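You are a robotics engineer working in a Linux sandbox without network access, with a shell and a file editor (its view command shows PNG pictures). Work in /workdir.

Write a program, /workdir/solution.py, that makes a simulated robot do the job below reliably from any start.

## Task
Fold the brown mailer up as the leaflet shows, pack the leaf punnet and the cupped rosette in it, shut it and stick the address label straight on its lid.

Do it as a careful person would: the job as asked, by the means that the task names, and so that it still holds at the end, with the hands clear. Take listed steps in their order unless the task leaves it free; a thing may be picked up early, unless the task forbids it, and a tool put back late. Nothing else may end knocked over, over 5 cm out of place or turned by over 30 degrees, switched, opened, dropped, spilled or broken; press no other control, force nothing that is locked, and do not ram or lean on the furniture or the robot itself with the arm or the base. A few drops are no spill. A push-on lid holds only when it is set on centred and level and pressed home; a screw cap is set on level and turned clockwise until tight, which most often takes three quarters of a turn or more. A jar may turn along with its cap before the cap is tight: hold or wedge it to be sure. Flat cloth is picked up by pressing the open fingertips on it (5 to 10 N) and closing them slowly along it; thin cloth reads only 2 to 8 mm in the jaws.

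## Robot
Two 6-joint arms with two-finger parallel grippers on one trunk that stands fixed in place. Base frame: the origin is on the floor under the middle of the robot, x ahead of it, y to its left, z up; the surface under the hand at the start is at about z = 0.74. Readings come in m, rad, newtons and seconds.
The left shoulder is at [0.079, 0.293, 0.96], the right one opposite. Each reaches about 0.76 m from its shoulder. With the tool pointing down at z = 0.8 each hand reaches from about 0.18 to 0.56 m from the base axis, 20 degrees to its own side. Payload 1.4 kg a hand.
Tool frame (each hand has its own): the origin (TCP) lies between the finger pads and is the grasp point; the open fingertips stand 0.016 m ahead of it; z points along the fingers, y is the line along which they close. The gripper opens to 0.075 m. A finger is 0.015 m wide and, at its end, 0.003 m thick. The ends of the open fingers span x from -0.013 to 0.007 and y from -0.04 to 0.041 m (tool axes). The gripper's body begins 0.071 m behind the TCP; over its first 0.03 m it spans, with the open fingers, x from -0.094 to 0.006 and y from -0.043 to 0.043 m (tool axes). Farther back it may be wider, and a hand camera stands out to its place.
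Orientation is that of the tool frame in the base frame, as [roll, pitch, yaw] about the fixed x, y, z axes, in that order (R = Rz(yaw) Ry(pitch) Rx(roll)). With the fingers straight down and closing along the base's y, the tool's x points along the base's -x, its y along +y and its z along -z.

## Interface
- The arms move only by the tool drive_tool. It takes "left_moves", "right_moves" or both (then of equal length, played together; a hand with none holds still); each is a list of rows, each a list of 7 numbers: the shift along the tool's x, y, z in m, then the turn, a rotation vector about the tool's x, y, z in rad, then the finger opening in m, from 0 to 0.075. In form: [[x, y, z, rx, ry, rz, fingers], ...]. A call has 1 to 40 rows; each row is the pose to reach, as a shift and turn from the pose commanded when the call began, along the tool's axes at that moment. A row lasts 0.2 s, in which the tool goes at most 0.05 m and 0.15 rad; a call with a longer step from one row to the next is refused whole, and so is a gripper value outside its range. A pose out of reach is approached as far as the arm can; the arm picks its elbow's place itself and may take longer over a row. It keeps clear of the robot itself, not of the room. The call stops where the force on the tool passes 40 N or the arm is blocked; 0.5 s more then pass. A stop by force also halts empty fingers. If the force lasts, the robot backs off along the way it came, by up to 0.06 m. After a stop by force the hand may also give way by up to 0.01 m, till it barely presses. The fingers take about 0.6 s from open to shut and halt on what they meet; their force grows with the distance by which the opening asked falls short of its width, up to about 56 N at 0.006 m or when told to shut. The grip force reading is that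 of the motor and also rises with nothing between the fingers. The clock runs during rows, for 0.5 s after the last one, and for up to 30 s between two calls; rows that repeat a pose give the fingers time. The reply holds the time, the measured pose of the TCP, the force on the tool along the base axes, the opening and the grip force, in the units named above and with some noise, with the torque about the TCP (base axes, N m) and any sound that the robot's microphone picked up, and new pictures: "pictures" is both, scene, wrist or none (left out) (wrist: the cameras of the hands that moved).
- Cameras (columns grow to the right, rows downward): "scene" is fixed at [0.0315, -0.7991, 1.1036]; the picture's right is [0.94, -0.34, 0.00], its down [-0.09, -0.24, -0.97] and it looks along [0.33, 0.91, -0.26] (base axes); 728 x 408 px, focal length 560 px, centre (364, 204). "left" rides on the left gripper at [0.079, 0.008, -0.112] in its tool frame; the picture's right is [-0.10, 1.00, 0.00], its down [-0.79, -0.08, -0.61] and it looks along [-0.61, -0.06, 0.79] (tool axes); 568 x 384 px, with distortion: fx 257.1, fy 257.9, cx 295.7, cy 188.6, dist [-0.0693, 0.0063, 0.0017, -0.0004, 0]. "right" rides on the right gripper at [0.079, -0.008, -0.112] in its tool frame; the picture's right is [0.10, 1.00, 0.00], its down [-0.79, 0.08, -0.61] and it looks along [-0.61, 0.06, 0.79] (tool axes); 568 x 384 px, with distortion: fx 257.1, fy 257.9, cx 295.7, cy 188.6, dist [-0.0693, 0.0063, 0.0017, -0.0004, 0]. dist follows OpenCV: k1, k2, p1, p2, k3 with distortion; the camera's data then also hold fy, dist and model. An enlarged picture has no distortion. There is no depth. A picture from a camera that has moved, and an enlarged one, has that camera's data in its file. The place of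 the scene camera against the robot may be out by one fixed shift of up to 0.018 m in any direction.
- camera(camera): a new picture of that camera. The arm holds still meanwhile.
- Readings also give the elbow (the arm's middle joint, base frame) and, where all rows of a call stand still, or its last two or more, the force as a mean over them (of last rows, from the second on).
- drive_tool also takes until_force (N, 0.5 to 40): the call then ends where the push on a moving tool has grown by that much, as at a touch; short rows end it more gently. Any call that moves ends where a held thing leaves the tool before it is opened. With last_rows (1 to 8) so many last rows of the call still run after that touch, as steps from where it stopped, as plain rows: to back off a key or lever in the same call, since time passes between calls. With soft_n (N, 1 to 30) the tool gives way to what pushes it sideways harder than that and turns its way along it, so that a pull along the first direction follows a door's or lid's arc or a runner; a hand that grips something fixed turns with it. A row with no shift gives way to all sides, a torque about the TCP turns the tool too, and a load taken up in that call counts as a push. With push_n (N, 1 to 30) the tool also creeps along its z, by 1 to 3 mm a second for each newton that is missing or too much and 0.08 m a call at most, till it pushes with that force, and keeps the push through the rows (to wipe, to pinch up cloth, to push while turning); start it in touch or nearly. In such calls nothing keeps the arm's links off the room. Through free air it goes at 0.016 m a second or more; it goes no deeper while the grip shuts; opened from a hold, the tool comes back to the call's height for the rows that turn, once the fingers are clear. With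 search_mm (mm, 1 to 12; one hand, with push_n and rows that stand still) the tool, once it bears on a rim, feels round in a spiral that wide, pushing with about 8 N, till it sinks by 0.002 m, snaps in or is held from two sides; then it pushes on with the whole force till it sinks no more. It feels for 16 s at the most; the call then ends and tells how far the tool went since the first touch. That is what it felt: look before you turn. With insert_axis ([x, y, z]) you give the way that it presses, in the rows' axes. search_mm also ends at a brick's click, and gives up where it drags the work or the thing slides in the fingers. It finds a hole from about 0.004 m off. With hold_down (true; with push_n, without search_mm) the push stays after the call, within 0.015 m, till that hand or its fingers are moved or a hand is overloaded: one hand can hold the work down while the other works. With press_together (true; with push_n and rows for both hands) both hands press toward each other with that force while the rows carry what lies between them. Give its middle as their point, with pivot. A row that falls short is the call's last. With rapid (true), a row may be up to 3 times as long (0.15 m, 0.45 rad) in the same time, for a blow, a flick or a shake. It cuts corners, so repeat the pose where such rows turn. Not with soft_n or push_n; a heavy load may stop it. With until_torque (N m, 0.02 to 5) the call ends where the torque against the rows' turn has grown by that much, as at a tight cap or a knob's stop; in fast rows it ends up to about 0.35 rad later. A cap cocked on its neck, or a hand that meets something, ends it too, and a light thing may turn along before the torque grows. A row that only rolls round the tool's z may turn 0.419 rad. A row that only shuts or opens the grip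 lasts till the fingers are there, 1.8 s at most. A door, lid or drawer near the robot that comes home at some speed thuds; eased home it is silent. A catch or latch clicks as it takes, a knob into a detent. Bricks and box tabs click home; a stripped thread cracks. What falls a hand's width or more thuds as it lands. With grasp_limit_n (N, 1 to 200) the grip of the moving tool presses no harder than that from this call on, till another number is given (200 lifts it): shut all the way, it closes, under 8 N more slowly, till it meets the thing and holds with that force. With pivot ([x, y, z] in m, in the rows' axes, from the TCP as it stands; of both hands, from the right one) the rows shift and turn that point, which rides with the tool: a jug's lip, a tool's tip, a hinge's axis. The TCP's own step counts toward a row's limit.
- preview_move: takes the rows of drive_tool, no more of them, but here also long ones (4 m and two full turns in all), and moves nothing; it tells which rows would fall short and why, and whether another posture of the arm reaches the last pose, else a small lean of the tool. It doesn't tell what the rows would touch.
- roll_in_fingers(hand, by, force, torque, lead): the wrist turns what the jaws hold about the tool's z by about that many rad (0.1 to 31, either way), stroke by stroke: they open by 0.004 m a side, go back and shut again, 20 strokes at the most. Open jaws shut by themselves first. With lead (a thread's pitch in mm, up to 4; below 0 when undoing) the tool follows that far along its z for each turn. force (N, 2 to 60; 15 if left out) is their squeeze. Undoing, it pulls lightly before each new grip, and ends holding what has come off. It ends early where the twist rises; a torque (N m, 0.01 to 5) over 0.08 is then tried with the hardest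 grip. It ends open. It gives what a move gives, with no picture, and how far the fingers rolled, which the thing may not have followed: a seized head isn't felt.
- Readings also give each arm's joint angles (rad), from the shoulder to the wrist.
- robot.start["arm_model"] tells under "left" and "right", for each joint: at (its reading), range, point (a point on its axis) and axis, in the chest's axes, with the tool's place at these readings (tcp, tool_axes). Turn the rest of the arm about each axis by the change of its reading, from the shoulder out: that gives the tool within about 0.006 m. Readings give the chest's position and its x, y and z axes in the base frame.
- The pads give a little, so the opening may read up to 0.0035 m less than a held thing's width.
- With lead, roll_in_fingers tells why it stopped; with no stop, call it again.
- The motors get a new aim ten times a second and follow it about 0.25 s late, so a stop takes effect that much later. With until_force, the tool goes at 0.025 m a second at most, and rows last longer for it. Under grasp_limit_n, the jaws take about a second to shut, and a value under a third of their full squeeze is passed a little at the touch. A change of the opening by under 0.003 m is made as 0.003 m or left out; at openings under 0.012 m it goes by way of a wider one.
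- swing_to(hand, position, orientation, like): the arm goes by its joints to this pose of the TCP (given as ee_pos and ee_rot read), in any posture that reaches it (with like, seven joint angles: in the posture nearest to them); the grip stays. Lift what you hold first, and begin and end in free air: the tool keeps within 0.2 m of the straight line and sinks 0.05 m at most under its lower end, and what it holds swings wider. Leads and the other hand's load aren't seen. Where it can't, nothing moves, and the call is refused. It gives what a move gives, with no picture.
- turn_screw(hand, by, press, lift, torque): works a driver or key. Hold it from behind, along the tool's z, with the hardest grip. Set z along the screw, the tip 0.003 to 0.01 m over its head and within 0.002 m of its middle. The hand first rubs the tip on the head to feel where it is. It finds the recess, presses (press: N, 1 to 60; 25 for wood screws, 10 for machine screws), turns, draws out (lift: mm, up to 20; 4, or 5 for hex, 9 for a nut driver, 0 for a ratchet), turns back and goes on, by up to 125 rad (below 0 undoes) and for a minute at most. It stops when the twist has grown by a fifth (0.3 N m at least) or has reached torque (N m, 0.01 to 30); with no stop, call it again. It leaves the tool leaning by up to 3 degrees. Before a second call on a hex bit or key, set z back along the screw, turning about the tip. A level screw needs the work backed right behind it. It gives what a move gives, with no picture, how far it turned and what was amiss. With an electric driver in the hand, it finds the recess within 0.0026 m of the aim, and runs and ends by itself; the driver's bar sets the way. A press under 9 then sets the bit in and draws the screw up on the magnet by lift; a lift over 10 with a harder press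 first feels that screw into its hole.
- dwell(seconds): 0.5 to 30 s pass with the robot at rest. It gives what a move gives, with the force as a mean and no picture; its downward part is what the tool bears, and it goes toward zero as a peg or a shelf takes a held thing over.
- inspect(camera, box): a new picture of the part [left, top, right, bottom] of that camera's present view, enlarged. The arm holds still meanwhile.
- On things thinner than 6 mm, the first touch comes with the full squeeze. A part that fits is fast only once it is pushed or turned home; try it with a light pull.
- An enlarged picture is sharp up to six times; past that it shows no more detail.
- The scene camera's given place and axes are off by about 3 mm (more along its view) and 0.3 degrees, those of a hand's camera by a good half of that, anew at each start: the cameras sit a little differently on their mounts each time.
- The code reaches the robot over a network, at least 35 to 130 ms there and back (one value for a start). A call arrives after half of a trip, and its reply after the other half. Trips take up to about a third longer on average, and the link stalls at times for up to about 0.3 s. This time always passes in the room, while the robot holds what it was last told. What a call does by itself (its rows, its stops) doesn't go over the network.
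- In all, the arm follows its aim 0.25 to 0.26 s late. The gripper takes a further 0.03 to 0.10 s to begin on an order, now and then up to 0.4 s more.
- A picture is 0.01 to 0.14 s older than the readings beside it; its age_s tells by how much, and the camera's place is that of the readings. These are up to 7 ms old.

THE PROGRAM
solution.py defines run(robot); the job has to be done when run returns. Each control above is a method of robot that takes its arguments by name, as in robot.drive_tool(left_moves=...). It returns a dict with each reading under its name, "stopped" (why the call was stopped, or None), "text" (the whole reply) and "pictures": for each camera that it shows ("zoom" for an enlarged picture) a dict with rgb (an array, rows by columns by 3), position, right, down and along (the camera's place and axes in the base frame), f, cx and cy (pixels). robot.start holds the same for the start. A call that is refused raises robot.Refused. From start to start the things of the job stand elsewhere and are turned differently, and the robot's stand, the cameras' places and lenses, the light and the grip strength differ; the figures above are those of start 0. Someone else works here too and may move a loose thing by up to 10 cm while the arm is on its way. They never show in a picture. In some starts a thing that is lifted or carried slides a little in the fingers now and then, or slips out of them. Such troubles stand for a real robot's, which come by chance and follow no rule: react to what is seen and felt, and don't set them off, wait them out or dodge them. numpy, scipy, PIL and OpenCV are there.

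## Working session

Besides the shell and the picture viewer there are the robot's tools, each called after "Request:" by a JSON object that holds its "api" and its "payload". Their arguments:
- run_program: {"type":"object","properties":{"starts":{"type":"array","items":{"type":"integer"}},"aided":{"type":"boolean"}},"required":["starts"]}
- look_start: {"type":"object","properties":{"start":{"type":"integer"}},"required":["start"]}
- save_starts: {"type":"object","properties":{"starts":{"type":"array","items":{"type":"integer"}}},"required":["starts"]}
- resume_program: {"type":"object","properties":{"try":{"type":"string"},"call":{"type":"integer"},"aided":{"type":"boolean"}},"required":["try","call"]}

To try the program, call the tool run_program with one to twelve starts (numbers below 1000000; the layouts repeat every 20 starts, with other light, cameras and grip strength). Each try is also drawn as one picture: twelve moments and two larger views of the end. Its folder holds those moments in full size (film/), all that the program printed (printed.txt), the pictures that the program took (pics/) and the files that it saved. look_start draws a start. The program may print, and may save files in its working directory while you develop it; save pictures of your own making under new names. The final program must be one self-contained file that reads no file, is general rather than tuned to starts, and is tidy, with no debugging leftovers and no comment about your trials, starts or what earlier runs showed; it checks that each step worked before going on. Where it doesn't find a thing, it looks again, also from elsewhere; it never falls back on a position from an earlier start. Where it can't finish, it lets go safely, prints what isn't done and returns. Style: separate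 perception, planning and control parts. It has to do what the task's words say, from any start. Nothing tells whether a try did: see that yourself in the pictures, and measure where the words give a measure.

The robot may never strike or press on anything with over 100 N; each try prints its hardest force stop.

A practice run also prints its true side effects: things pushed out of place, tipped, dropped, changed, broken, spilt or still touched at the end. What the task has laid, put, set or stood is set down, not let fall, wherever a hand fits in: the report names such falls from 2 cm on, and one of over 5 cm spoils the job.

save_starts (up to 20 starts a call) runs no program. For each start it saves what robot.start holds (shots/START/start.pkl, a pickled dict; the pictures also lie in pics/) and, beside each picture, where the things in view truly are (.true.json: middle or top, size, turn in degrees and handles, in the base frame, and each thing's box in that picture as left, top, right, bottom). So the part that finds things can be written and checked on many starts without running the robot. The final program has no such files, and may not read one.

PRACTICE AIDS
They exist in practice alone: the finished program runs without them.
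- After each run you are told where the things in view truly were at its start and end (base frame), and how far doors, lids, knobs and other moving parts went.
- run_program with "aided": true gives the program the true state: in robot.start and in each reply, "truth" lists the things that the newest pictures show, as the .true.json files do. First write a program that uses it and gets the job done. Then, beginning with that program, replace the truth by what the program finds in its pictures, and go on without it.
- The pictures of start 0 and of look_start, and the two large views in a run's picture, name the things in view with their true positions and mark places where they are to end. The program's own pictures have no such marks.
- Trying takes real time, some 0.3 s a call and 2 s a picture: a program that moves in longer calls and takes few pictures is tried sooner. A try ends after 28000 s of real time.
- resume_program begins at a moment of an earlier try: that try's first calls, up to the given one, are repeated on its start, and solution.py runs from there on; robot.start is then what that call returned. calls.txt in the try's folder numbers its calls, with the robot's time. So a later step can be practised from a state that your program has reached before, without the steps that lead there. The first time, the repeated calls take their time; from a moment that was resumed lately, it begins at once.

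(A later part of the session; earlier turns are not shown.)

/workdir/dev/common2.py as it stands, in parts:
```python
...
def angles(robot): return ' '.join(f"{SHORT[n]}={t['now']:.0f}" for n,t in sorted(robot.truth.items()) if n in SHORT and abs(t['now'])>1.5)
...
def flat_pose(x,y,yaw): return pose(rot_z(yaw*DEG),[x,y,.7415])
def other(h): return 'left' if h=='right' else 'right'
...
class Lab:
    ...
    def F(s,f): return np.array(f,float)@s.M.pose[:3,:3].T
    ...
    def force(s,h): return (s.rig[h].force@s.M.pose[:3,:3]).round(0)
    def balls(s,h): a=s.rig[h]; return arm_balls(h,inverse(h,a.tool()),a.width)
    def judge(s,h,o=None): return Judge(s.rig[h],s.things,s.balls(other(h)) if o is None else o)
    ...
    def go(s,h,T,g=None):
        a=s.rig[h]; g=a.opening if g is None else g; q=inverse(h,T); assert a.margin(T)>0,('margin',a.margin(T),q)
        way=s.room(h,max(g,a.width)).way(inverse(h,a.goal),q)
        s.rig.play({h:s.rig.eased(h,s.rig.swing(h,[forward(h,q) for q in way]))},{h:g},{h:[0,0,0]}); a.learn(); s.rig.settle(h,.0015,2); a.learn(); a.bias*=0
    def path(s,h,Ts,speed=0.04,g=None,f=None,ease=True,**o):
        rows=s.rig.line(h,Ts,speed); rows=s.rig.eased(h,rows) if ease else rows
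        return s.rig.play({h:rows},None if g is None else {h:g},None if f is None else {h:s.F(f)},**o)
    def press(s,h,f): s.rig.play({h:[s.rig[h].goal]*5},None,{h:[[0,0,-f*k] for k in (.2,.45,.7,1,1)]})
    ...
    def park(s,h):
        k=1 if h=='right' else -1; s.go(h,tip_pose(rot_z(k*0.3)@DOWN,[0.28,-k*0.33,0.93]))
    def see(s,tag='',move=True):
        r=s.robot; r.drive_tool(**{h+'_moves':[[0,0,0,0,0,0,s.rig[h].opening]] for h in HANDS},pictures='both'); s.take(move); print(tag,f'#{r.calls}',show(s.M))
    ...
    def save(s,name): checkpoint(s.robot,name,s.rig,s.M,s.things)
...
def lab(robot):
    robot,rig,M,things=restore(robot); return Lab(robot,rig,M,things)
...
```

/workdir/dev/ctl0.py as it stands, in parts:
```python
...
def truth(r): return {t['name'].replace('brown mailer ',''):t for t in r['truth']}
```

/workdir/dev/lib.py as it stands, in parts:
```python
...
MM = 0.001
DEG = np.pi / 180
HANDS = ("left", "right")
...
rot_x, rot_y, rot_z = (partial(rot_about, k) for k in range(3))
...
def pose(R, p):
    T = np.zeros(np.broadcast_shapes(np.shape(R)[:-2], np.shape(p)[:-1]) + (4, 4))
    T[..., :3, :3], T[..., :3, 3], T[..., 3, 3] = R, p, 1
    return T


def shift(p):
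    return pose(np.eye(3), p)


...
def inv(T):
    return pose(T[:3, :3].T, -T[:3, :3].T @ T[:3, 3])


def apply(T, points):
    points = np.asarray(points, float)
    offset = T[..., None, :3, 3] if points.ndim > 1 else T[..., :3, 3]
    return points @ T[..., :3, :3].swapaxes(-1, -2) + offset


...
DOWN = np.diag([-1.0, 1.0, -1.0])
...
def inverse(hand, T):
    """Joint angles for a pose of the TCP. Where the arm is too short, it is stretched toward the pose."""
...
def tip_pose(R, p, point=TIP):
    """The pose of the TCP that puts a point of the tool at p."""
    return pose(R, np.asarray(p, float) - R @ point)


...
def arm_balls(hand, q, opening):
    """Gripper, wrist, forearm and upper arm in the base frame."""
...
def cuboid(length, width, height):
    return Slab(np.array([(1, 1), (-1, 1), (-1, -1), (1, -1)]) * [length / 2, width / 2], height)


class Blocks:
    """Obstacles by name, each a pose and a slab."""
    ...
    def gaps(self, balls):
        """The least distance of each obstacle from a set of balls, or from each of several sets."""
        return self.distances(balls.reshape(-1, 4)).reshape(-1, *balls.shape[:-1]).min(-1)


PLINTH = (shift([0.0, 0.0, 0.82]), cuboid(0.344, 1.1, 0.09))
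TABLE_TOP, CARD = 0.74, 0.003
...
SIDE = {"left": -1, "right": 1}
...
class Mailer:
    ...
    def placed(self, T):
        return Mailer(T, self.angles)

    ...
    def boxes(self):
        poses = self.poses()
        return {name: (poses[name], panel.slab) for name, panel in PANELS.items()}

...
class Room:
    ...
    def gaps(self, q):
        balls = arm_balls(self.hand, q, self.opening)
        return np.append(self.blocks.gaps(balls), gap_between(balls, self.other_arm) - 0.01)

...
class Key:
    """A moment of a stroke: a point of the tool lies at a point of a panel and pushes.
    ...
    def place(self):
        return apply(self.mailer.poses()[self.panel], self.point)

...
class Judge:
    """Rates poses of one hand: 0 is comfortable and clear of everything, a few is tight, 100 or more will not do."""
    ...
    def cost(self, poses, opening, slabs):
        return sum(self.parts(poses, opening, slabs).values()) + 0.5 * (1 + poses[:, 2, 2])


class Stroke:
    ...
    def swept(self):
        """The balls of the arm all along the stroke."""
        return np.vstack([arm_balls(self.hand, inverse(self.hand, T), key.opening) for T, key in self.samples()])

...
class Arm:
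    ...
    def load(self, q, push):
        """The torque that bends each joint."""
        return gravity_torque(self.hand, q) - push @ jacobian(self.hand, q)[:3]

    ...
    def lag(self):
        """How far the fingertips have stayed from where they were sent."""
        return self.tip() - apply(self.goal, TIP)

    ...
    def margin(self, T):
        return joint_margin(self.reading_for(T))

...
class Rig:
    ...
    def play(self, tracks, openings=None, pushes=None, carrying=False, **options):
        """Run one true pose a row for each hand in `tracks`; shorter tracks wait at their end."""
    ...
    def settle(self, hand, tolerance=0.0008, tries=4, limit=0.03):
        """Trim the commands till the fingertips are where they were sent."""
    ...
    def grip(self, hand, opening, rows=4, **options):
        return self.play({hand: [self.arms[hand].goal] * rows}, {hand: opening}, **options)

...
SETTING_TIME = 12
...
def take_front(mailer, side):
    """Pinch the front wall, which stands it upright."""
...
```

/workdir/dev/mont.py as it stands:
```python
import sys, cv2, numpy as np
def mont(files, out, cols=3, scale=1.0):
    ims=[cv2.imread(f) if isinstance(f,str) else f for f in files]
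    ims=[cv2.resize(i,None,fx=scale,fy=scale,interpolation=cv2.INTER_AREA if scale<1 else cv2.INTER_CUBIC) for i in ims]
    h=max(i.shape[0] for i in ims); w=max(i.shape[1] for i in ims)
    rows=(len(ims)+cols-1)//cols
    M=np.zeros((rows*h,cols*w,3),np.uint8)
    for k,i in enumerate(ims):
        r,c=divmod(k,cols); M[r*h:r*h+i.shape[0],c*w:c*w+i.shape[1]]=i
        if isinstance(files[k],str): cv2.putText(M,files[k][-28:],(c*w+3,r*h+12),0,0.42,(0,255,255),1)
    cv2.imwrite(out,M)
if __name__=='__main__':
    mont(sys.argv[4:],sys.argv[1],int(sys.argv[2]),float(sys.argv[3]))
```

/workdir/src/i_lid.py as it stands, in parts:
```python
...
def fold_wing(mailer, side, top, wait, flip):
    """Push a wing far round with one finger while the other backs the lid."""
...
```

```bash
cd /workdir; cat src/g_folds.py src/h_goods.py src/i_lid.py dev/common2.py dev/spy.py dev/build.py dev/off.py
```

```text
# ======================================================================
# Planning: the folds. Each is a list of keys for the hand on the given side of the mailer.
# ======================================================================

SETTING_TIME = 12


def grasp_ways(mailer, panel, into, spread):
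    """Orientations with the pads on a panel's faces, pointing about along `into` in the flat blank's axes."""
    tilt = rot_z(-yaw_of(mailer.pose)) @ mailer.poses()[panel][:3, :3]
    z = unit(into)
    ways = tilt @ rot_z(np.arange(-spread, spread + 1, 6) * DEG) @ np.column_stack([np.cross(Z, z), Z, z])
    return np.concatenate([ways, ways @ rot_z(np.pi)])


ASTRIDE = (rot_x(np.arange(-24, 49, 3) * DEG)[:, None] @ rot_y(np.array([-6, 0, 6]) * DEG)
           @ rot_z(np.pi / 2) @ DOWN).reshape(-1, 3, 3)


def overfold_back(mailer, side, top):
    """Press the back wall far over and hold it there, so that it springs back to upright."""
    s, start = SIDE[side], mailer.angles["back"] / DEG

    def key(angle, u, v, w, push, **options):
        return Key(mailer.folded(back=angle), "back", (s * u, v, w), (0, 0, push), **options)

    stages = [(start, 106, 166, -20, 1), (55, 106, 166, -18, 1), (75, 104, 166, -14, 1.5), (95, 85, 160, -5, 1.5),
              (112, 70, 135, -4, 2), (130, 55, 102, -3, 3)]
    stages = [stage for stage in stages if stage[0] >= start]
    back = [key(*stage[:4], stage[4] / 2) for stage in stages[::-1] if stage[0] > 90]
    return [key(start, 150, 166, -22, 0), *(key(*stage) for stage in stages), key(top, 55, 98, -3, 4),
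            key(top, 55, 98, -3, 4, rows=2, wait=SETTING_TIME), *back, key(84, 95, 160, -22, 0),
            key(84, 150, 160, -28, 0)]


def take_front(mailer, side):
    """Pinch the front wall, which stands it upright."""
    s, angle = SIDE[side], min(mailer.angles["front"], np.pi / 2)
    v = -49 - (64 * np.cos(angle) + 33 / np.tan(angle)) / 2
    ways = grasp_ways(mailer.folded(front=90), "front", Y, 48)
    ways = ways[ways[:, 0, 2] * s < -0.45]
    taken = Mailer(mailer.pose @ shift([0, (v + 49) * MM, 0]), mailer.angles).folded(front=90)
    u, opening = (38, 36) if mailer.angles[side + " outer"] > 1 else (48, 56)
    return [Key(mailer, "base", (s * (u + 20), v, 83), opening=opening, ways=ways),
            Key(mailer, "base", (s * u, v, 33), opening=opening, ways=ways, rigid=True, rows=8),
            Key(taken, "base", (s * u, -49, 33), ways=ways, rigid=True, rows=8)]


def fold_ear(mailer, side, wall, top, wait, flip):
    """Push an ear far round with one finger while the other backs its wall, so that it springs back square."""
    name, s, t = f"{side} {wall} ear", SIDE[side], 1 if wall == "back" else -1
    start = mailer.angles[name] / DEG
    ways = np.array([rot_z(s * t * skew * DEG) @ rot_y(s * by * DEG) @ rot_z((1 - s * flip) * np.pi / 2) @ DOWN
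                     for skew in range(-6, 31, 6) for by in range(6, 55, 3)])

    def key(angle, radius, height, opening, w=-2, push=0, **options):
        return Key(mailer.folded(**{name: angle}), name, (s * (80 + radius), t * (49 + height), w), (0, 0, push),
                   opening, ways, (0, -s * t * flip * opening / 2, 0), **options)

    sweep = [key(*stage, push=2) for stage in ((0, 37, 14, 38), (28, 39, 19, 38), (50, 38, 24, 38), (75, 35, 27, 39),
                                               (100, 31, 29, 36)) if stage[0] > start - 1]
    gap = 2 + 24 * np.sin(top * DEG)
    return [key(start, 62, 50, 38, -14), key(start, 37, 14, 38, -10), *sweep,
            key(125, 26, 29, 26, push=2, rows=3, stop=True), key(top, 24, 28, gap, push=2, rows=5),
            key(top, 24, 28, gap, push=2, rows=2, wait=wait), key(125, 26, 27, 26, push=1, rows=5),
            key(100, 28, 25, 34, -3), key(90, 30, 25, 38, -14), key(90, 30, 55, 38, -45)]


def side_key(mailer, side, angles, radius, v, w, push=0, drag=0, opening=0, **options):
    """A fingertip lies behind the inner wall; of open jaws it is the inner one."""
    s = SIDE[side]
    if opening:
        options |= {"ways": ASTRIDE, "tool": (0, s * opening / 2, 0)}
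    folded = mailer.folded(**{f"{side} {part}": angle for part, angle in zip(("outer", "top", "inner"), angles)})
    return Key(folded, side + " inner", (s * (153.1 + radius), v, w), (s * drag, 0, push), opening, **options)


def roll_side(mailer, side):
    """From under the raised side flap: sweep it up, roll it in over the ears and bring the jaws round it."""
    key = partial(side_key, mailer, side)
    return [key((7, 0, 0), 78, -34, -11), key((7, 0, 0), 50, -34, -9, stop=True),
            key((35, 0, 0), 47, -20, -10, 1.5), key((60, 0, 0), 42, -12, -4, 1.5), key((91, 0, 0), 38, -8, -3, 2),
            key((91, 20, 0), 38, -8, -3, 3, opening=1), key((91, 30, 0), 39, -8, -3, 3, opening=66, rows=12, stop=True),
            key((91, 55, 10), 42, -8, -3, 3, 1, 66), key((91, 70, 25), 45, -8, -3, 3, 1, 66, stop=True),
            key((91, 72, 55), 44, -6, -3, 2, 1, 60, stop=True), key((90, 75, 80), 42, -5, -3, 2, 0.5, 36, rows=5, stop=True),
            key((90, 85, 88), 40, -5, -1.5, opening=18, rows=5, stop=True)]


def press_ridge(mailer, side, force):
    """Leave the side wall and press its ridge home."""
    s = SIDE[side]

    def key(v, w, opening, push=0, **options):
        return Key(mailer, "base", (s * 80, v, w), (0, 0, -push), opening, ASTRIDE, **options)

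    return [key(-5, 20, 30), key(-12, 80, 30, rows=6), key(-12, 80, 0, rows=4), key(-10, 65, 0, rows=4),
            key(-10, 65, 0, force, rows=4), key(-10, 65, 0, force, rows=3, stop=True), key(-10, 66, 0, rows=2),
            key(-25, 100, 0)]


# ======================================================================
# Planning: the goods
# ======================================================================

class Good:
    """A thing to pack. It stands on the origin of its frame, and the jaws take it across its y axis (mm, N, degrees)."""

    def __init__(self, size, symmetry, squeeze, place, turn, grip, lean):
        self.size, self.squeeze = np.array(size) * MM, squeeze
        self.place = pose(rot_z(turn * DEG), [*np.array(place) * MM, CARD / 2])
        self.grip = tip_pose(rot_y(-lean * DEG) @ DOWN, np.array(grip) * MM)
        self.turns = pose(rot_z(np.arange(symmetry) * 2 * np.pi / symmetry), np.zeros(3))

    def block(self, T):
        return T @ shift(Z * self.size[2] / 2), cuboid(*self.size)


GOODS = {"punnet": Good((85, 52, 17), 2, 4, (19, 2), 90, (-2, 0, 5), 30),
         "rosette": Good((48, 48, 23), 24, 3, (-37, -1), 0, (0, 0, 8), 4)}


# ======================================================================
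# Planning: the lid
# ======================================================================

def fold_tuck(mailer, side, top, wait):
    """Pinch the end of the tuck flap and turn it far over."""
    s, start = SIDE[side], mailer.angles["tuck"] / DEG

    def key(angle, u=55, opening=0, **options):
        folded = mailer.folded(tuck=angle)
        return Key(folded, "tuck", (s * u, 240, 0), (0, 0, 0), opening, grasp_ways(folded, "tuck", -s * X, 36),
                   **({"rigid": True} | options))

    rest = 0.6 * top
    return [key(start, 100, 30, rigid=False), key(start, opening=30, rows=6), key(start, rows=6, stop=True),
            *(key(angle) for angle in np.linspace(start, top, 8)[1:]), key(top, rows=2, wait=wait),
            key((top + rest) / 2), key(rest, stop=True), key(rest, opening=24, rows=4), key(rest, 110, 24)]


def fold_wing(mailer, side, top, wait, flip):
    """Push a wing far round with one finger while the other backs the lid."""
    name, s = side + " wing", SIDE[side]
    start = mailer.angles[name] / DEG
    ways = np.array([rot_z(s * skew * DEG) @ rot_y(s * by * DEG) @ rot_z((1 - s * flip) * np.pi / 2) @ DOWN
                     for skew in range(-6, 31, 6) for by in range(30, 91, 5)])

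    def key(angle, radius, height, opening, w=-2, push=0, **options):
        return Key(mailer.folded(**{name: angle}), name, (s * (72.2 + radius), 111.6 + height, w), (0, 0, push),
                   opening, ways, (0, -s * flip * opening / 2, 0), **options)

    sweep = [key(*stage, push=2) for stage in ((0, 45, 50, 46), (25, 47, 52, 46), (50, 44, 54, 46), (75, 39, 55, 44),
                                               (100, 34, 55, 39)) if stage[0] > start - 1]
    gap = 2 + 28 * np.sin(top * DEG)
    return [key(start, 75, 60, 46, -14), key(start, 45, 50, 46, -10), *sweep,
            key(125, 30, 55, 29, push=2, rows=3, stop=True), key(top, 28, 55, gap, push=2, rows=5),
            key(top, 28, 55, gap, push=2, rows=2, wait=wait), key(125, 30, 55, 29, push=1, rows=5),
            key(100, 32, 55, 38, -3), key(90, 34, 55, 42, -14), key(90, 34, 65, 42, -65)]
def mask_hands(p,arms):
    p.free[:4]=p.free[-4:]=0; p.free[:,:4]=p.free[:,-4:]=0
SHORT={'front wall':'F','back wall':'B','lid':'L','tuck flap':'T'}
LONG={'front wall':'front','back wall':'back','lid':'lid','tuck flap':'tuck'}
for _s in('left','right'):
    for _n,_k,_l in(('outer wall','o','outer'),('wall top','t','top'),('inner wall','i','inner'),('front ear','fe','front ear'),('back ear','be','back ear'),('lid wing','w','wing')): SHORT[_s+' '+_n]=_s[0]+_k; LONG[_s+' '+_n]=_s+' '+_l
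def lean(yaw,toward=0.0,by=0.0): return from_rotvec(np.cross(Z,heading(toward*DEG))*by*DEG)@rot_z(yaw*DEG)@DOWN
def angles(robot): return ' '.join(f"{SHORT[n]}={t['now']:.0f}" for n,t in sorted(robot.truth.items()) if n in SHORT and abs(t['now'])>1.5)
def where(robot):
    m=robot.truth.get('brown mailer'); return m and (m['centre'],m['yaw'],m['tilt'])
def lineage_of(n):
    n=PANELS[n].parent; return [] if n is None else [n]+lineage_of(n)
def about(p,axis,a):
    R=from_rotvec(unit(axis)*a*DEG); p=np.array(p,float)*MM; return pose(R,p-R@p)
def flat_pose(x,y,yaw): return pose(rot_z(yaw*DEG),[x,y,.7415])
def other(h): return 'left' if h=='right' else 'right'
def describe(L,h,T):
    R=rot_z(-yaw_of(L.M.pose))@T[:3,:3]; by=np.arccos(-R[2,2]); to=np.arctan2(-R[1,2],-R[0,2]); x=(from_rotvec(np.cross(Z,heading(to))*-by)@R)[:,0]
    return '(%d,%d,%d)'%(np.arctan2(-x[1],-x[0])/DEG%360,to/DEG%360,by/DEG)
class Lab:
    def __init__(s,robot,rig,M,things):
        s.robot,s.rig,s.M=robot,rig,M; s.things={n:(T,cuboid(*np.ptp(b.corners,axis=0),b.thickness) if isinstance(b,Slab) else cuboid(*(2*np.array(b)))) for n,(T,b) in things.items()}; s.pics='both'
    def P(s,R,p,pt=TIP): return s.M.pose@tip_pose(R,np.array(p,float)*MM,pt)
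    def F(s,f): return np.array(f,float)@s.M.pose[:3,:3].T
    def loc(s,h,pt=TIP): return (apply(inv(s.M.pose)@s.rig[h].tool(),pt)*1000).round(0)
    def force(s,h): return (s.rig[h].force@s.M.pose[:3,:3]).round(0)
    def balls(s,h): a=s.rig[h]; return arm_balls(h,inverse(h,a.tool()),a.width)
    def judge(s,h,o=None): return Judge(s.rig[h],s.things,s.balls(other(h)) if o is None else o)
    def room(s,h,g): return Room(h,{'table':TABLE,'plinth':PLINTH}|s.things|s.M.boxes(),s.balls(other(h)),g)
    def go(s,h,T,g=None):
        a=s.rig[h]; g=a.opening if g is None else g; q=inverse(h,T); assert a.margin(T)>0,('margin',a.margin(T),q)
        way=s.room(h,max(g,a.width)).way(inverse(h,a.goal),q)
        s.rig.play({h:s.rig.eased(h,s.rig.swing(h,[forward(h,q) for q in way]))},{h:g},{h:[0,0,0]}); a.learn(); s.rig.settle(h,.0015,2); a.learn(); a.bias*=0
    def path(s,h,Ts,speed=0.04,g=None,f=None,ease=True,**o):
        rows=s.rig.line(h,Ts,speed); rows=s.rig.eased(h,rows) if ease else rows
        return s.rig.play({h:rows},None if g is None else {h:g},None if f is None else {h:s.F(f)},**o)
    def press(s,h,f): s.rig.play({h:[s.rig[h].goal]*5},None,{h:[[0,0,-f*k] for k in (.2,.45,.7,1,1)]})
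    def unhold(s,h,up=40):
        a=s.rig[h]; s.rig.play({h:[a.goal]*3+s.rig.line(h,[shift([0,0,up*MM])@a.goal],0.06)},None,{h:[a.push*.6,a.push*.3,[0,0,0]]})
    def park(s,h):
        k=1 if h=='right' else -1; s.go(h,tip_pose(rot_z(k*0.3)@DOWN,[0.28,-k*0.33,0.93]))
    def see(s,tag='',move=True):
        r=s.robot; r.drive_tool(**{h+'_moves':[[0,0,0,0,0,0,s.rig[h].opening]] for h in HANDS},pictures='both'); s.take(move); print(tag,f'#{r.calls}',show(s.M))
    def take(s,move=True): s.M=true_mailer(s.robot.truth,s.M)
    def save(s,name): checkpoint(s.robot,name,s.rig,s.M,s.things)
    def plan(s,h,keys,o=None,verbose=True):
        J=s.judge(h,o); S=Stroke(J,keys)
        if verbose:
            worst={}
            for T,k in S.rows:
                for n,c in J.parts(T[None],k.span(),k.slabs()).items(): worst[n]=max(worst.get(n,0),c[0])
            print(' plan %.1f'%S.cost,len(S.rows),'rows',*[describe(s,h,T) for T,k in S.samples(6)],{n:round(float(c),1) for n,c in worst.items() if c>0.5})
        return S
    def run(s,S,start=True):
        h=S.hand; rows=[]
        if start: s.go(h,S.rows[0][0],S.rows[0][1].opening)
        for j,(T,k) in enumerate(S.rows):
            rows.append((T,k))
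            if k.stop or j==len(S.rows)-1:
                s.rig.play({h:[x[0] for x in rows]},{h:[x[1].opening for x in rows]},{h:[x[1].force() for x in rows]},**({'pictures':s.pics} if k.stop else {})); rows=[]
                if k.stop: print('  ',s.loc(h,k.tool),(apply(inv(s.M.pose),k.place())*1000).round(0),s.force(h),'%.0f'%(s.rig[h].width*1000),show(true_mailer(s.robot.truth,s.M)))
                if k.stop and k.wait: s.robot.dwell(seconds=k.wait)
def lab(robot):
    robot,rig,M,things=restore(robot); return Lab(robot,rig,M,things)
def sgn(h): return 1 if h=='right' else -1
def part(S,a,b):
    S=copy.copy(S); S.rows=S.rows[a:b]; return S
def stops(S): return [j+1 for j,(T,k) in enumerate(S.rows) if k.stop]

import pickle,base64,zlib
np.set_printoptions(precision=2,suppress=True,linewidth=170)
class Spy:
    def __init__(s,robot,calls=0): s._r=robot; s.calls=calls; s.start=robot.start; s.Refused=robot.Refused; s.truth={}
    def __getattr__(s,n):
        f=getattr(s._r,n)
        def g(**k):
            r=f(**k); s.calls+=1
            with open('log.txt','a') as o: o.write(f"#{s.calls} {n} { {a:(len(b) if isinstance(b,list) else b) for a,b in k.items()} }\n"+'\n'.join(l for l in r['text'].split('\n') if 'truth' not in l)[:1500]+'\n')
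            if r.get('truth') and r.get('pictures'): s.truth={t['name'].replace('brown mailer ',''):t for t in r['truth']}
            if r.get('stopped') or 'short' in r['text']: print('  !!',s.calls,r.get('stopped'),[l[:200] for l in r['text'].split('\n') if 'short' in l])
            for l in r['text'].split('\n'):
                if 'sound' in l or 'click' in l or 'thud' in l or 'heard' in l: print('  ~~',s.calls,l[:150])
            return r
        return g
def _plain(o):
    if isinstance(o,Spy): return None
    if type(o).__module__==Spy.__module__: return ('@',type(o).__name__,{k:_plain(v) for k,v in o.__dict__.items() if k!='reply'})
    if isinstance(o,dict): return {k:_plain(v) for k,v in o.items()}
    if isinstance(o,(list,tuple)): return type(o)(_plain(v) for v in o)
    return o
def _rich(o):
    if isinstance(o,tuple) and len(o)==3 and isinstance(o[0],str) and o[0]=='@':
        x=object.__new__(globals()[o[1]]); x.__dict__.update({k:_rich(v) for k,v in o[2].items()}); return x
    if isinstance(o,dict): return {k:_rich(v) for k,v in o.items()}
    if isinstance(o,(list,tuple)): return type(o)(_rich(v) for v in o)
    return o
def keep(name,o): open(name+'.pkz','wb').write(zlib.compress(pickle.dumps(_plain(o)),1))
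def fetch(f): return _rich(pickle.loads(zlib.decompress(open(f,'rb').read())))
def checkpoint(robot,name,*o): keep('ck_'+name,(robot.calls,o)); print('checkpoint',name,'call',robot.calls)
def restore(robot):
    calls,o=_rich(pickle.loads(zlib.decompress(base64.b64decode(CHECKPOINT))))
    robot=Spy(robot,calls); rig=o[0]; rig.robot=robot; rig.reply=robot.start
    for a in rig.arms.values():
        for k,v in dict(push=np.zeros(3),habits=np.zeros(13),habit_slopes=np.zeros((6,13)),lessons=[]).items(): a.__dict__.setdefault(k,v)
    return (robot,)+tuple(o)

SHORT={'front wall':'F','back wall':'B','lid':'L','tuck flap':'T'}
LONG={'front wall':'front','back wall':'back','lid':'lid','tuck flap':'tuck'}
CENTRE={'base':(0,0),'front':(0,-80.2),'back':(0,80.7),'lid':(0,159),'tuck':(0,234.4)}
for _s in('left','right'):
    for _n,_k,_l,_c in(('outer wall','o','outer',(115,0)),('wall top','t','top',(149.7,0)),('inner wall','i','inner',(184,0)),('front ear','fe','front ear',(101.5,-79)),('back ear','be','back ear',(101.5,79)),('lid wing','w','wing',(95.2,159))):
        SHORT[_s+' '+_n]=_s[0]+_k; LONG[_s+' '+_n]=_s+' '+_l; CENTRE[_s+' '+_l]=(_c[0]*SIDE[_s],_c[1])
def true_mailer(T,M):
    M=M.folded(**{LONG[n]:t['now'] for n,t in T.items() if n in LONG}); seen={LONG[n]:t for n,t in T.items() if n in LONG}
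    if 'brown mailer' in T: seen['base']=T['brown mailer']
    hidden=[n for n in PANELS if n not in seen and n!='base' and any(c in seen for c in family(n))]; P0=flat=pose(rot_z(yaw_of(M.pose)),[*M.pose[:2,3],.7415])
    def make(x): return Mailer(P0@twist(x[:6]),M.angles|{n:M.angles[n]+a for n,a in zip(hidden,x[6:])})
    def res(x):
        Q=make(x).poses(); r=[x*[.01,.01,.05,.003,.003,.001,*[.001]*len(hidden)]]
        for n,t in seen.items():
            r.append(apply(Q[n],np.r_[CENTRE[n],0]*MM)-t['centre'])
            if 'axis' in t: a=Q[n][:3,:3]@PANELS[n].axis; r.append(0.1*(a*np.sign(a@t['axis'])-t['axis']))
        return np.concatenate(r)
    return make(least_squares(res,np.zeros(6+len(hidden))).x)
def show(M):
    k={v:SHORT[n] for n,v in LONG.items()}; w=M.pose[:3,2]@rot_z(yaw_of(M.pose))
    return ' '.join(f"{k[n]}={a/DEG:.0f}" for n,a in M.angles.items() if abs(a)>2.5*DEG)+' (%.0f %.0f %.0f %.1f)'%(*M.pose[:2,3]*1000,M.pose[2,3]*1000-741.5,yaw_of(M.pose)/DEG)+(' tilt u%.0f v%.0f'%tuple(w[:2]/DEG) if np.hypot(*w[:2])>1.5*DEG else '')
import sys,glob,base64
src=''.join(open(f).read() for f in sorted(glob.glob('/workdir/src/*.py')))+open('/workdir/dev/spy.py').read()
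open('/workdir/dev/lib.py','w').write(src)
for a in sys.argv[1:]:
    src+=('\nCHECKPOINT=%r\n'%base64.b64encode(open(a,'rb').read()) if a.endswith('.pkz') else open(a).read())
if sys.argv[1:]: open('/workdir/solution.py','w').write(src); compile(src,'s','exec')
# offline: python3 off.py ck e  -> calls plan(L)
import sys,time; exec(open('lib.py').read()); exec(open('common2.py').read())
def load(f):
    calls,(rig,M,things)=fetch(f); return Lab(None,rig,M,things)
if __name__=='__main__':
    exec(open(sys.argv[2]).read()); t=time.time(); plan(load(sys.argv[1])); print('%.1fs'%(time.time()-t))
```

```bash
cd /workdir; ls runs | tail -8; ls runs/069*/ ; ls runs/069*/pics | tail -5; cat dev/e35.py; cat dev/e36.py; ls *.png dev/*.png | head -50
```

```text
062_start1
063_start1
064_start1
065_start1
066_start1
067_start1
068_start1
069_start1
calls.txt
ck_packed.pkz
film
film.png
log.txt
pics
printed.txt
solution.py
397_left.png
397_right.json
397_right.png
397_scene.json
397_scene.png
def run(robot):
    L=lab(robot); h='left'; a=L.rig[h]; L.park('right'); L.see('x')
    for name,tn in (('punnet','leaf punnet'),('rosette','cupped rosette')):
        g=GOODS[name]; t=L.robot.truth[tn]; F=pose(rot_z(t['yaw']*DEG),[*t['centre'][:2],.752]); P=F@g.turns@g.grip; c=Judge(a,{},L.balls('right')).cost(P,.07,{}); T=P[c.argmin()]
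        up=lambda T,z:shift([0,0,z*MM])@T
        L.go(h,up(T,45),.075); L.path(h,[T],.04); L.rig.settle(h); L.rig.grip(h,0,10,grasp_limit_n=g.squeeze); print(name,a.width,L.rig.reply[h+'_grip_force'],a.lag()*1000)
        S=L.M.pose@g.place@g.grip; w=a.width
        L.path(h,[up(T,20)],carrying=True); L.path(h,[up(T,70)],carrying=True); L.go(h,shift(L.F([0,-.045,0]))@up(S,90)); L.path(h,[up(S,78)],.04); L.rig.settle(h); L.see('above'); print(L.robot.truth.get(tn),a.width)
        L.path(h,[up(S,8)],.03,carrying=True); L.rig.settle(h); L.path(h,[up(S,-1)],.015,carrying=True); L.see('down');  print(L.robot.truth.get(tn),a.lag()*1000,L.force(h))
        L.rig.grip(h,w+.006); L.path(h,[up(S,75),shift(L.F([0,-.045,0]))@up(S,90)],.04); L.see('up'); t=L.robot.truth.get(tn); print(t and (apply(inv(L.M.pose),t['centre'])*1000,t['yaw'],t['tilt'])); L.go(h,tip_pose(DOWN,[.36,.24,.88]),.075); L.see('back')
    L.rig.grip(h,.07,1,grasp_limit_n=200); L.save('packed')
def plan(L):
    M0=L.M.folded(tuck=0)
    for x,y,yaw in ((.398,-.024,-101),(.39,-.03,-90),(.39,-.03,-75),(.36,-.03,-90),(.39,-.03,-115)):
        L.M=M0.placed(flat_pose(x,y,yaw)); print(x,y,yaw)
        for h in HANDS:
            L.M=L.M.folded(tuck=0); L.plan(h,fold_tuck(L.M,h,140,5),np.zeros((1,4))); L.M=L.M.folded(tuck=80)
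            for f in (1,-1): L.plan(h,fold_wing(L.M,h,150,12,f),np.zeros((1,4)))
dev/a.png
dev/b.png
dev/blank.pngls: cannot access '*.png': No such file or directory
```

```bash
cd /workdir; ls runs/065_start1/pics | tail -4; ls runs/069_start1/film; f=$(ls runs/069_start1/pics/*scene.png | tail -1); g=$(ls runs/065_start1/pics/*scene.png | tail -1); python3 dev/mont.py dev/a.png 2 1.3 $g $f; python3 - <<'E'
import json
for t in json.load(open('/workdir/shots/1/pics/000_scene.true.json'))['things']:
    if 'label' in t['name'] or t['name']=='brown mailer' or 'lid' in t['name'] or 'tuck' in t['name']: print(t)
E
```

```text
328_right.json
328_right.png
328_scene.json
328_scene.png
00_681s.png
01_682s.png
02_687s.png
03_719s.png
04_729s.png
05_735s.png
06_742s.png
07_777s.png
08_787s.png
09_794s.png
10_800s.png
11_802s.png
{'name': 'brown mailer', 'centre': [0.282, -0.097, 0.741], 'size': [0.166, 0.098, 0.003], 'yaw': -84.0, 'tilt': 0, 'foot_top_z': [0.74, 0.743], 'box': [271, 240, 348, 295]}
{'name': 'address label', 'centre': [0.419, -0.427, 0.815], 'size': [0.062, 0.072, 0.0], 'yaw': -106.0, 'tilt': 0, 'foot_top_z': [0.815, 0.816], 'box': [413, 320, 486, 360]}
{'name': 'brown mailer right lid wing', 'centre': [0.45, -0.175, 0.741], 'handles': [[0.462, -0.197, 0.741]], 'moves': 'turns', 'axis': [-0.99, -0.1, 0.0], 'pivot': [0.447, -0.152, 0.741], 'now': 0.0, 'shut_open': [90.0, 0.0], 'box': [388, 270, 441, 292]}
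```

View /workdir/dev/a.png

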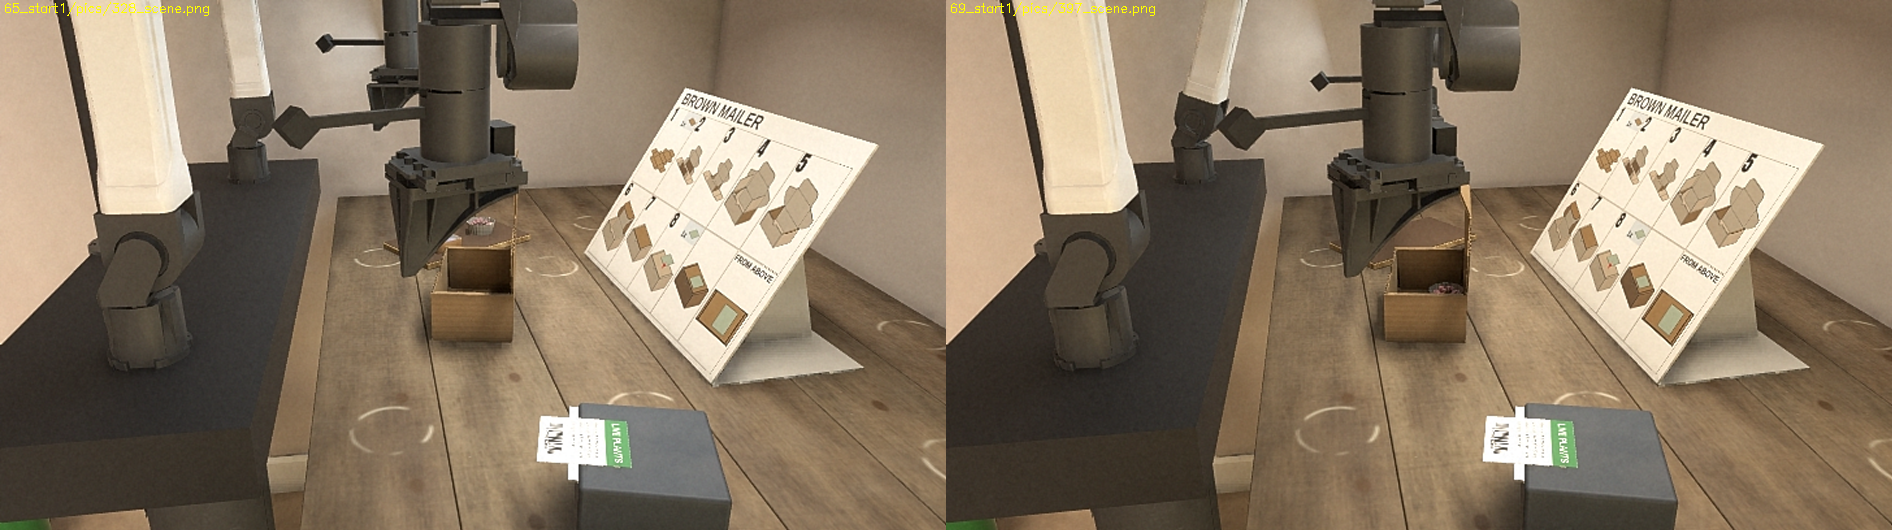

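```bash
cd /workdir; cat dev/e31.py dev/e33.py
```

```text
def carry(L,h,goal):
    T=goal@inv(L.M.pose)@L.rig[h].goal; L.path(h,[T],0.06); L.M=L.M.placed(goal)
def side(L,h):
    o=other(h); S=L.plan(h,roll_side(L.M,h)); n=stops(S); T0=L.rig[o].goal; a=L.rig[h]
    L.unhold(o,19); L.M.angles[h+' outer']=7*DEG; L.run(part(S,0,n[0])); L.path(o,[T0]); L.press(o,20); L.see('down')
    L.run(part(S,n[0],None),False); L.save(h+'round'); L.rig.grip(h,0.0,8,grasp_limit_n=8); L.see('squeezed'); print(a.width,L.rig.reply[h+'_grip_force'],L.loc(h))
    L.path(h,[shift([0,0,-0.010])@a.goal],0.015,f=[0,0,-14]); L.see('stroked'); print(a.width,L.loc(h),L.force(h))
    L.rig.play({h:[a.goal]*2},None,{h:[0,0,0]}); L.rig.grip(h,0.013,grasp_limit_n=200); L.see('13'); L.rig.grip(h,0.03); L.see('open');  L.save(h+'sq')
    L.run(L.plan(h,press_ridge(L.M,h,18)),False); L.see('ridge'); L.save(h+'side')
def run(robot):
    L=lab(robot); side(L,'left')
def carry(L,h,goal):
    T=goal@inv(L.M.pose)@L.rig[h].goal; L.path(h,[T],0.06); L.M=L.M.placed(goal)
def side(L,h):
    o=other(h); S=L.plan(h,roll_side(L.M,h)); n=stops(S); T0=L.rig[o].goal; a=L.rig[h]
    L.unhold(o,21); L.M.angles[h+' outer']=7*DEG; L.run(part(S,0,n[0])); L.path(o,[T0]); L.press(o,20); L.see('down')
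    L.run(part(S,n[0],None),False); L.save(h+'round'); L.rig.grip(h,0.0,8,grasp_limit_n=8); L.see('squeezed'); print(a.width,L.rig.reply[h+'_grip_force'],L.loc(h))
    L.path(h,[shift([0,0,-0.010])@a.goal],0.015,f=[0,0,-14]); L.see('stroked'); print(a.width,L.loc(h),L.force(h))
    L.rig.play({h:[a.goal]*2},None,{h:[0,0,0]}); L.rig.grip(h,0.013,grasp_limit_n=200); L.see('13'); L.rig.grip(h,0.03); L.see('open');  L.save(h+'sq')
    L.run(L.plan(h,press_ridge(L.M,h,18)),False); L.see('ridge'); L.save(h+'side')
def run(robot):
    L=lab(robot); a=L.rig['right']; rng=np.random.default_rng(0)
    for k in range(5):
        L.go('right',L.P(lean(rng.uniform(60,130),rng.uniform(-90,30),rng.uniform(10,45)),np.array([150,0,130])+rng.uniform(-30,30,3)),0); print((a.lag()*1000).round(1),end='')
    side(L,'right'); L.park('right')
    L.rig.play({'left':[L.rig['left'].goal]*3},None,{'left':[0,0,0]}); L.rig.grip('left',.036); L.path('left',[L.rig['left'].goal@shift([0,0,-.06])]); L.park('left'); L.see('tray'); L.save('tray')
```

```bash
cd /workdir; cat > src/h_goods.py <<'E'


# ======================================================================
# Planning: the goods
# ======================================================================

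class Good:
    """A thing to pack. It stands on the origin of its frame, and the jaws take it across its y axis (mm, N, degrees).

    It is set down with a slight tilt, which keeps the thick part of the outer finger off the side wall.
    """

    def __init__(self, size, symmetry, squeeze, place, tilt, grip, lean):
        self.size, self.squeeze = np.array(size) * MM, squeeze
        low_edge = self.size[1] / 2 * abs(np.sin(tilt * DEG))
        self.place = pose(rot_y(tilt * DEG) @ rot_z(np.pi / 2), [*np.array(place) * MM, CARD / 2 + low_edge])
        self.grip = tip_pose(rot_y(-lean * DEG) @ DOWN, np.array(grip) * MM)
        self.turns = pose(rot_z(np.arange(symmetry) * 2 * np.pi / symmetry), np.zeros(3))

    def block(self, T):
        return T @ shift(Z * self.size[2] / 2), cuboid(*self.size)


GOODS = {"rosette": Good((48, 48, 23), 24, 3, (-35, 6), 12, (0, 0, 8), 34),
         "punnet": Good((85, 52, 17), 2, 4, (27, 1), -6, (-2, 0, 5), 30)}
E
cat > dev/e37.py <<'E'
def plan(L):
    M0=L.M; h='left'
    for x,y,yaw in ((.391,-.02,-102),(.39,-.03,-90),(.39,-.03,-80),(.41,0,-110)):
        L.M=M0.placed(flat_pose(x,y,yaw)); J=L.judge(h); print(x,y,yaw)
        for n,g in GOODS.items():
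            T=L.M.pose@g.place@g.grip; w=g.size[1]+.006
            for z in (0,30,60):
                P=shift([0,0,z*MM])@T; b=arm_balls(h,inverse(h,P),w); B=Blocks(L.M.boxes()); print(' ',n,z,'marg %.2f'%L.rig[h].margin(P),{k:round(v*1000) for k,v in zip(B.names,B.gaps(b)) if v<.008},'plinth %.0f'%(1000*Blocks({'p':PLINTH}).gaps(b[:-5])[0]))
E
cd dev; python3 build.py; python3 off.py ../runs/065_start1/ck_tray.pkz e37.py
```

```text
0.391 -0.02 -102
  rosette 0 marg 1.09 {'base': 6, 'front': 6, 'lid': 4, 'left inner': 7} plinth 72
  rosette 30 marg 1.09 {'lid': 4, 'tuck': 4} plinth 72
  rosette 60 marg 1.09 {'tuck': 4} plinth 74
  punnet 0 marg 1.25 {'base': 3, 'front': 5, 'lid': 3, 'right top': 7, 'right inner': 6} plinth 62
  punnet 30 marg 1.27 {'lid': 4, 'tuck': 4} plinth 62
  punnet 60 marg 1.21 {'tuck': 4} plinth 65
0.39 -0.03 -90
  rosette 0 marg 1.01 {'base': 6, 'front': 6, 'lid': 4, 'left inner': 7} plinth 62
  rosette 30 marg 1.01 {'lid': 4, 'tuck': 4} plinth 62
  rosette 60 marg 0.92 {'tuck': 4} plinth 64
  punnet 0 marg 1.19 {'base': 3, 'front': 5, 'lid': 3, 'right top': 7, 'right inner': 6} plinth 60
  punnet 30 marg 1.19 {'lid': 4, 'tuck': 4} plinth 60
  punnet 60 marg 1.09 {'tuck': 4} plinth 63
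0.39 -0.03 -80
  rosette 0 marg 0.92 {'base': 6, 'front': 6, 'lid': 4, 'left inner': 7} plinth 59
  rosette 30 marg 0.83 {'lid': 4, 'tuck': 4} plinth 59
  rosette 60 marg 0.74 {'tuck': 4} plinth 61
  punnet 0 marg 1.01 {'base': 3, 'front': 5, 'lid': 3, 'right top': 7, 'right inner': 6} plinth 64
  punnet 30 marg 1.01 {'lid': 4, 'tuck': 4} plinth 64
  punnet 60 marg 0.99 {'tuck': 4} plinth 67
0.41 0 -110
  rosette 0 marg 1.18 {'base': 6, 'front': 6, 'lid': 4, 'left inner': 7} plinth 100
  rosette 30 marg 1.19 {'lid': 4, 'tuck': 4} plinth 100
  rosette 60 marg 1.19 {'tuck': 4} plinth 101
  punnet 0 marg 1.21 {'base': 3, 'front': 5, 'lid': 3, 'tuck': 8, 'right top': 7, 'right inner': 6} plinth 85
  punnet 30 marg 1.23 {'lid': 4, 'tuck': 4} plinth 85
  punnet 60 marg 1.26 {'tuck': 4} plinth 87
0.0s
```

```bash
cd /workdir; python3 - <<'E'
s=open('src/i_lid.py').read()
a=s.index('def fold_tuck'); b=s.index('def fold_wing')
s=s[:a]+s[b:]
s=s.replace("def fold_wing(mailer, side, top, wait, flip):","def fold_wing(mailer, side, top, wait):").replace("rot_z((1 - s * flip) * np.pi / 2)","rot_z((1 - s) * np.pi / 2)").replace("-s * flip * opening","-s * opening")
s+='''

def jaws_along_v(side, tilt):
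    """Orientations whose jaws close in the mailer's v-w plane, the far finger higher by the tilt."""
    return rot_x(tilt) @ rot_y(np.arange(-30, 31, 6) * DEG) @ rot_z((1 + SIDE[side]) * np.pi / 2) @ DOWN


def lower_lid(mailer, side):
    """Push the lid down from behind till its flap lies on the front wall."""
    s, start = SIDE[side], mailer.angles["lid"] / DEG

    def key(angle, u, v, w, push=0, **options):
        return Key(mailer.folded(lid=angle), "lid", (s * u, v, w), (0, 0, push), **options)

    flat = jaws_along_v(side, 0)
    return [key(start, 100, 195, -25), key(start, 55, 195, -9), key(start + 2, 55, 195, -4, 1), key(15, 50, 195, -4, 1.5),
            key(30, 35, 195, -3, 1.5, stop=True), key(48, 15, 182, -2, 1), key(68, 0, 176, -1.5, 1.5, ways=flat),
            key(87, 0, 174, -1.5, 2, ways=flat), key(87, 0, 174, -1.5, 2, ways=flat, rows=2, wait=SETTING_TIME)]


def tuck_in(mailer, side):
    """With one finger on the lid, the other bends the flap down round the front wall and guides it in behind it."""

    def key(lid, tuck, down=0, clear=0, reach=34, **options):
        folded = mailer.folded(lid=lid, tuck=tuck)
        poses = folded.placed(np.eye(4)).poses()
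        on_lid = np.array([0, 174, -1.5])
        across = apply(poses["lid"], on_lid * MM) - apply(poses["tuck"], np.array([0, 206.4 + reach, -1.5 - clear]) * MM)
        opening = np.linalg.norm(across) / MM
        return Key(folded, "lid", on_lid, -down * poses["lid"][2, :3], opening,
                   jaws_along_v(side, np.arctan2(across[2], across[1])), (0, -SIDE[side] * opening / 2, 0), **options)

    return [key(87, 0, 2, 3, reach=-31), key(87, 0, 2, 3, rows=8, stop=True), key(86, 30, 4, stop=True), key(83, 60, 5, stop=True),
            key(78, 76, 5), key(66, 92, 4, stop=True), key(50, 103, 3, stop=True), key(47, 114, 2, rows=4, stop=True),
            key(62, 112, 3, rows=6, stop=True), key(68, 100, 3, 28, rows=5, stop=True)]
'''
open('src/i_lid.py','w').write(s)
E
cat > dev/e38.py <<'E'
def up(T,z): return shift([0,0,z*MM])@T
def goods(L):
    h='left'; a=L.rig[h]
    for name,tn in (('rosette','cupped rosette'),('punnet','leaf punnet')):
        g=GOODS[name]; t=L.robot.truth[tn]; F=pose(rot_z(t['yaw']*DEG),[*t['centre'][:2],.752]); P=F@g.turns@g.grip; c=Judge(a,{},L.balls('right')).cost(P,.07,{}); T=P[c.argmin()]
        L.go(h,up(T,45),.075); L.path(h,[T],.04); L.rig.settle(h); L.rig.grip(h,0,10,grasp_limit_n=g.squeeze); print(name,a.width,L.rig.reply[h+'_grip_force'],a.lag()*1000)
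        S=L.M.pose@g.place@g.grip; w=a.width
        L.path(h,[up(T,20)],carrying=True); L.path(h,[up(T,70)],carrying=True); L.go(h,shift(L.F([0,-.045,0]))@up(S,90)); L.path(h,[up(S,78)],.04); L.rig.settle(h)
        L.path(h,[up(S,8)],.03,carrying=True); L.rig.settle(h); L.path(h,[up(S,-1)],.015,carrying=True); print(a.lag()*1000,L.force(h))
        L.rig.grip(h,w+.006); L.path(h,[up(S,75),shift(L.F([0,-.045,0]))@up(S,90)],.04); L.see('up'); t=L.robot.truth.get(tn); print(t and (apply(inv(L.M.pose),t['centre'])*1000,t['yaw'],t['tilt'])); L.go(h,tip_pose(DOWN,[.36,.24,.88]),.075); L.see('back')
    L.rig.grip(h,.07,1,grasp_limit_n=200); L.save('packed')
def holdfront(L,h,o=None):
    S=L.plan(h,take_front(L.M,h),o); L.run(S); L.rig.grip(h,0,3); L.press(h,12); L.see('held')
def letgo(L,h):
    L.rig.play({h:[L.rig[h].goal]*3},None,{h:[0,0,0]}); L.rig.grip(h,.03); L.path(h,[L.rig[h].goal@shift([0,0,-.06])]); L.park(h)
NONE=np.array([[0,0,0,.001]])
def wing(L,h):
    o=other(h); L.park(h); holdfront(L,o,L.plan(h,fold_wing(L.M,h,148,12),NONE).swept()); L.run(L.plan(h,fold_wing(L.M,h,148,12))); L.see('wing'); L.save(h+'wing')
def plan(L):
    for yaw in (-102,-90,-78):
      L.M=L.M.placed(flat_pose(.39,-.02,yaw)).folded(lid=0,**{'left wing':90,'right wing':90}); print(yaw)
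      for h in HANDS:
        L.plan(h,lower_lid(L.M,h),NONE); L.plan(h,tuck_in(L.M,h),NONE)
def run(robot):
    L=lab(robot); L.see('x'); goods(L); wing(L,'right'); L.park('right'); letgo(L,'left'); wing(L,'left')
E
cd dev; python3 build.py; python3 off.py ../runs/065_start1/ck_tray.pkz e38.py; python3 build.py ../runs/065_start1/ck_tray.pkz common2.py e38.py
```

```text
-102
 plan 4.0 33 rows (90,205,46) (90,192,52) (82,181,50) (47,181,36) (11,177,21) (360,180,11) {'stretch': 0.6}
 plan 214.8 41 rows (20,121,71) (7,112,31) (0,325,10) (1,297,19) (2,299,24) (1,313,17) {'joints': 185.3, 'stretch': 19.4}
 plan 1.4 27 rows (150,7,30) (150,14,41) (150,7,30) (157,7,30) (176,2,25) (180,360,18) {}
 plan 184.1 37 rows (159,58,71) (173,75,29) (179,239,12) (180,270,12) (179,262,22) (180,270,12) {'joints': 154.6, 'stretch': 19.4}
-90
 plan 2.0 28 rows (45,185,41) (45,174,47) (41,172,44) (22,177,27) (3,179,24) (0,180,18) {}
 plan 200.3 38 rows (20,121,71) (6,111,30) (0,300,12) (0,270,12) (0,277,22) (360,270,12) {'joints': 170.7, 'stretch': 19.4}
 plan 2.0 28 rows (119,355,39) (120,1,48) (131,6,35) (157,13,24) (176,12,8) (180,360,6) {}
 plan 201.9 39 rows (159,58,71) (172,73,32) (178,220,15) (178,242,19) (178,247,23) (179,244,14) {'joints': 172.3, 'stretch': 19.4}
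-78
 plan 1.3 27 rows (59,165,36) (59,165,36) (45,177,27) (22,177,27) (3,179,24) (0,180,24) {}
 plan 178.1 38 rows (20,121,71) (6,118,31) (0,256,6) (359,243,13) (359,262,22) (359,244,14) {'joints': 148.8, 'stretch': 19.4}
 plan 3.7 33 rows (105,342,46) (105,350,56) (99,357,49) (138,347,24) (168,355,20) (180,0,11) {}
 plan 214.1 39 rows (159,58,71) (172,80,32) (178,195,21) (176,217,26) (175,224,30) (177,214,22) {'joints': 184.3, 'stretch': 19.4}
2.2s
```

```bash
cd /workdir; python3 - <<'E'
s=open('src/i_lid.py').read()
s=s.replace("return [key(87, 0, 2, 3, reach=-31), key(87","return [lower_lid(mailer, side)[-2], key(87")
open('src/i_lid.py','w').write(s)
E
cd dev; python3 build.py ../runs/065_start1/ck_tray.pkz common2.py e38.py
```

```text
(no output)
```

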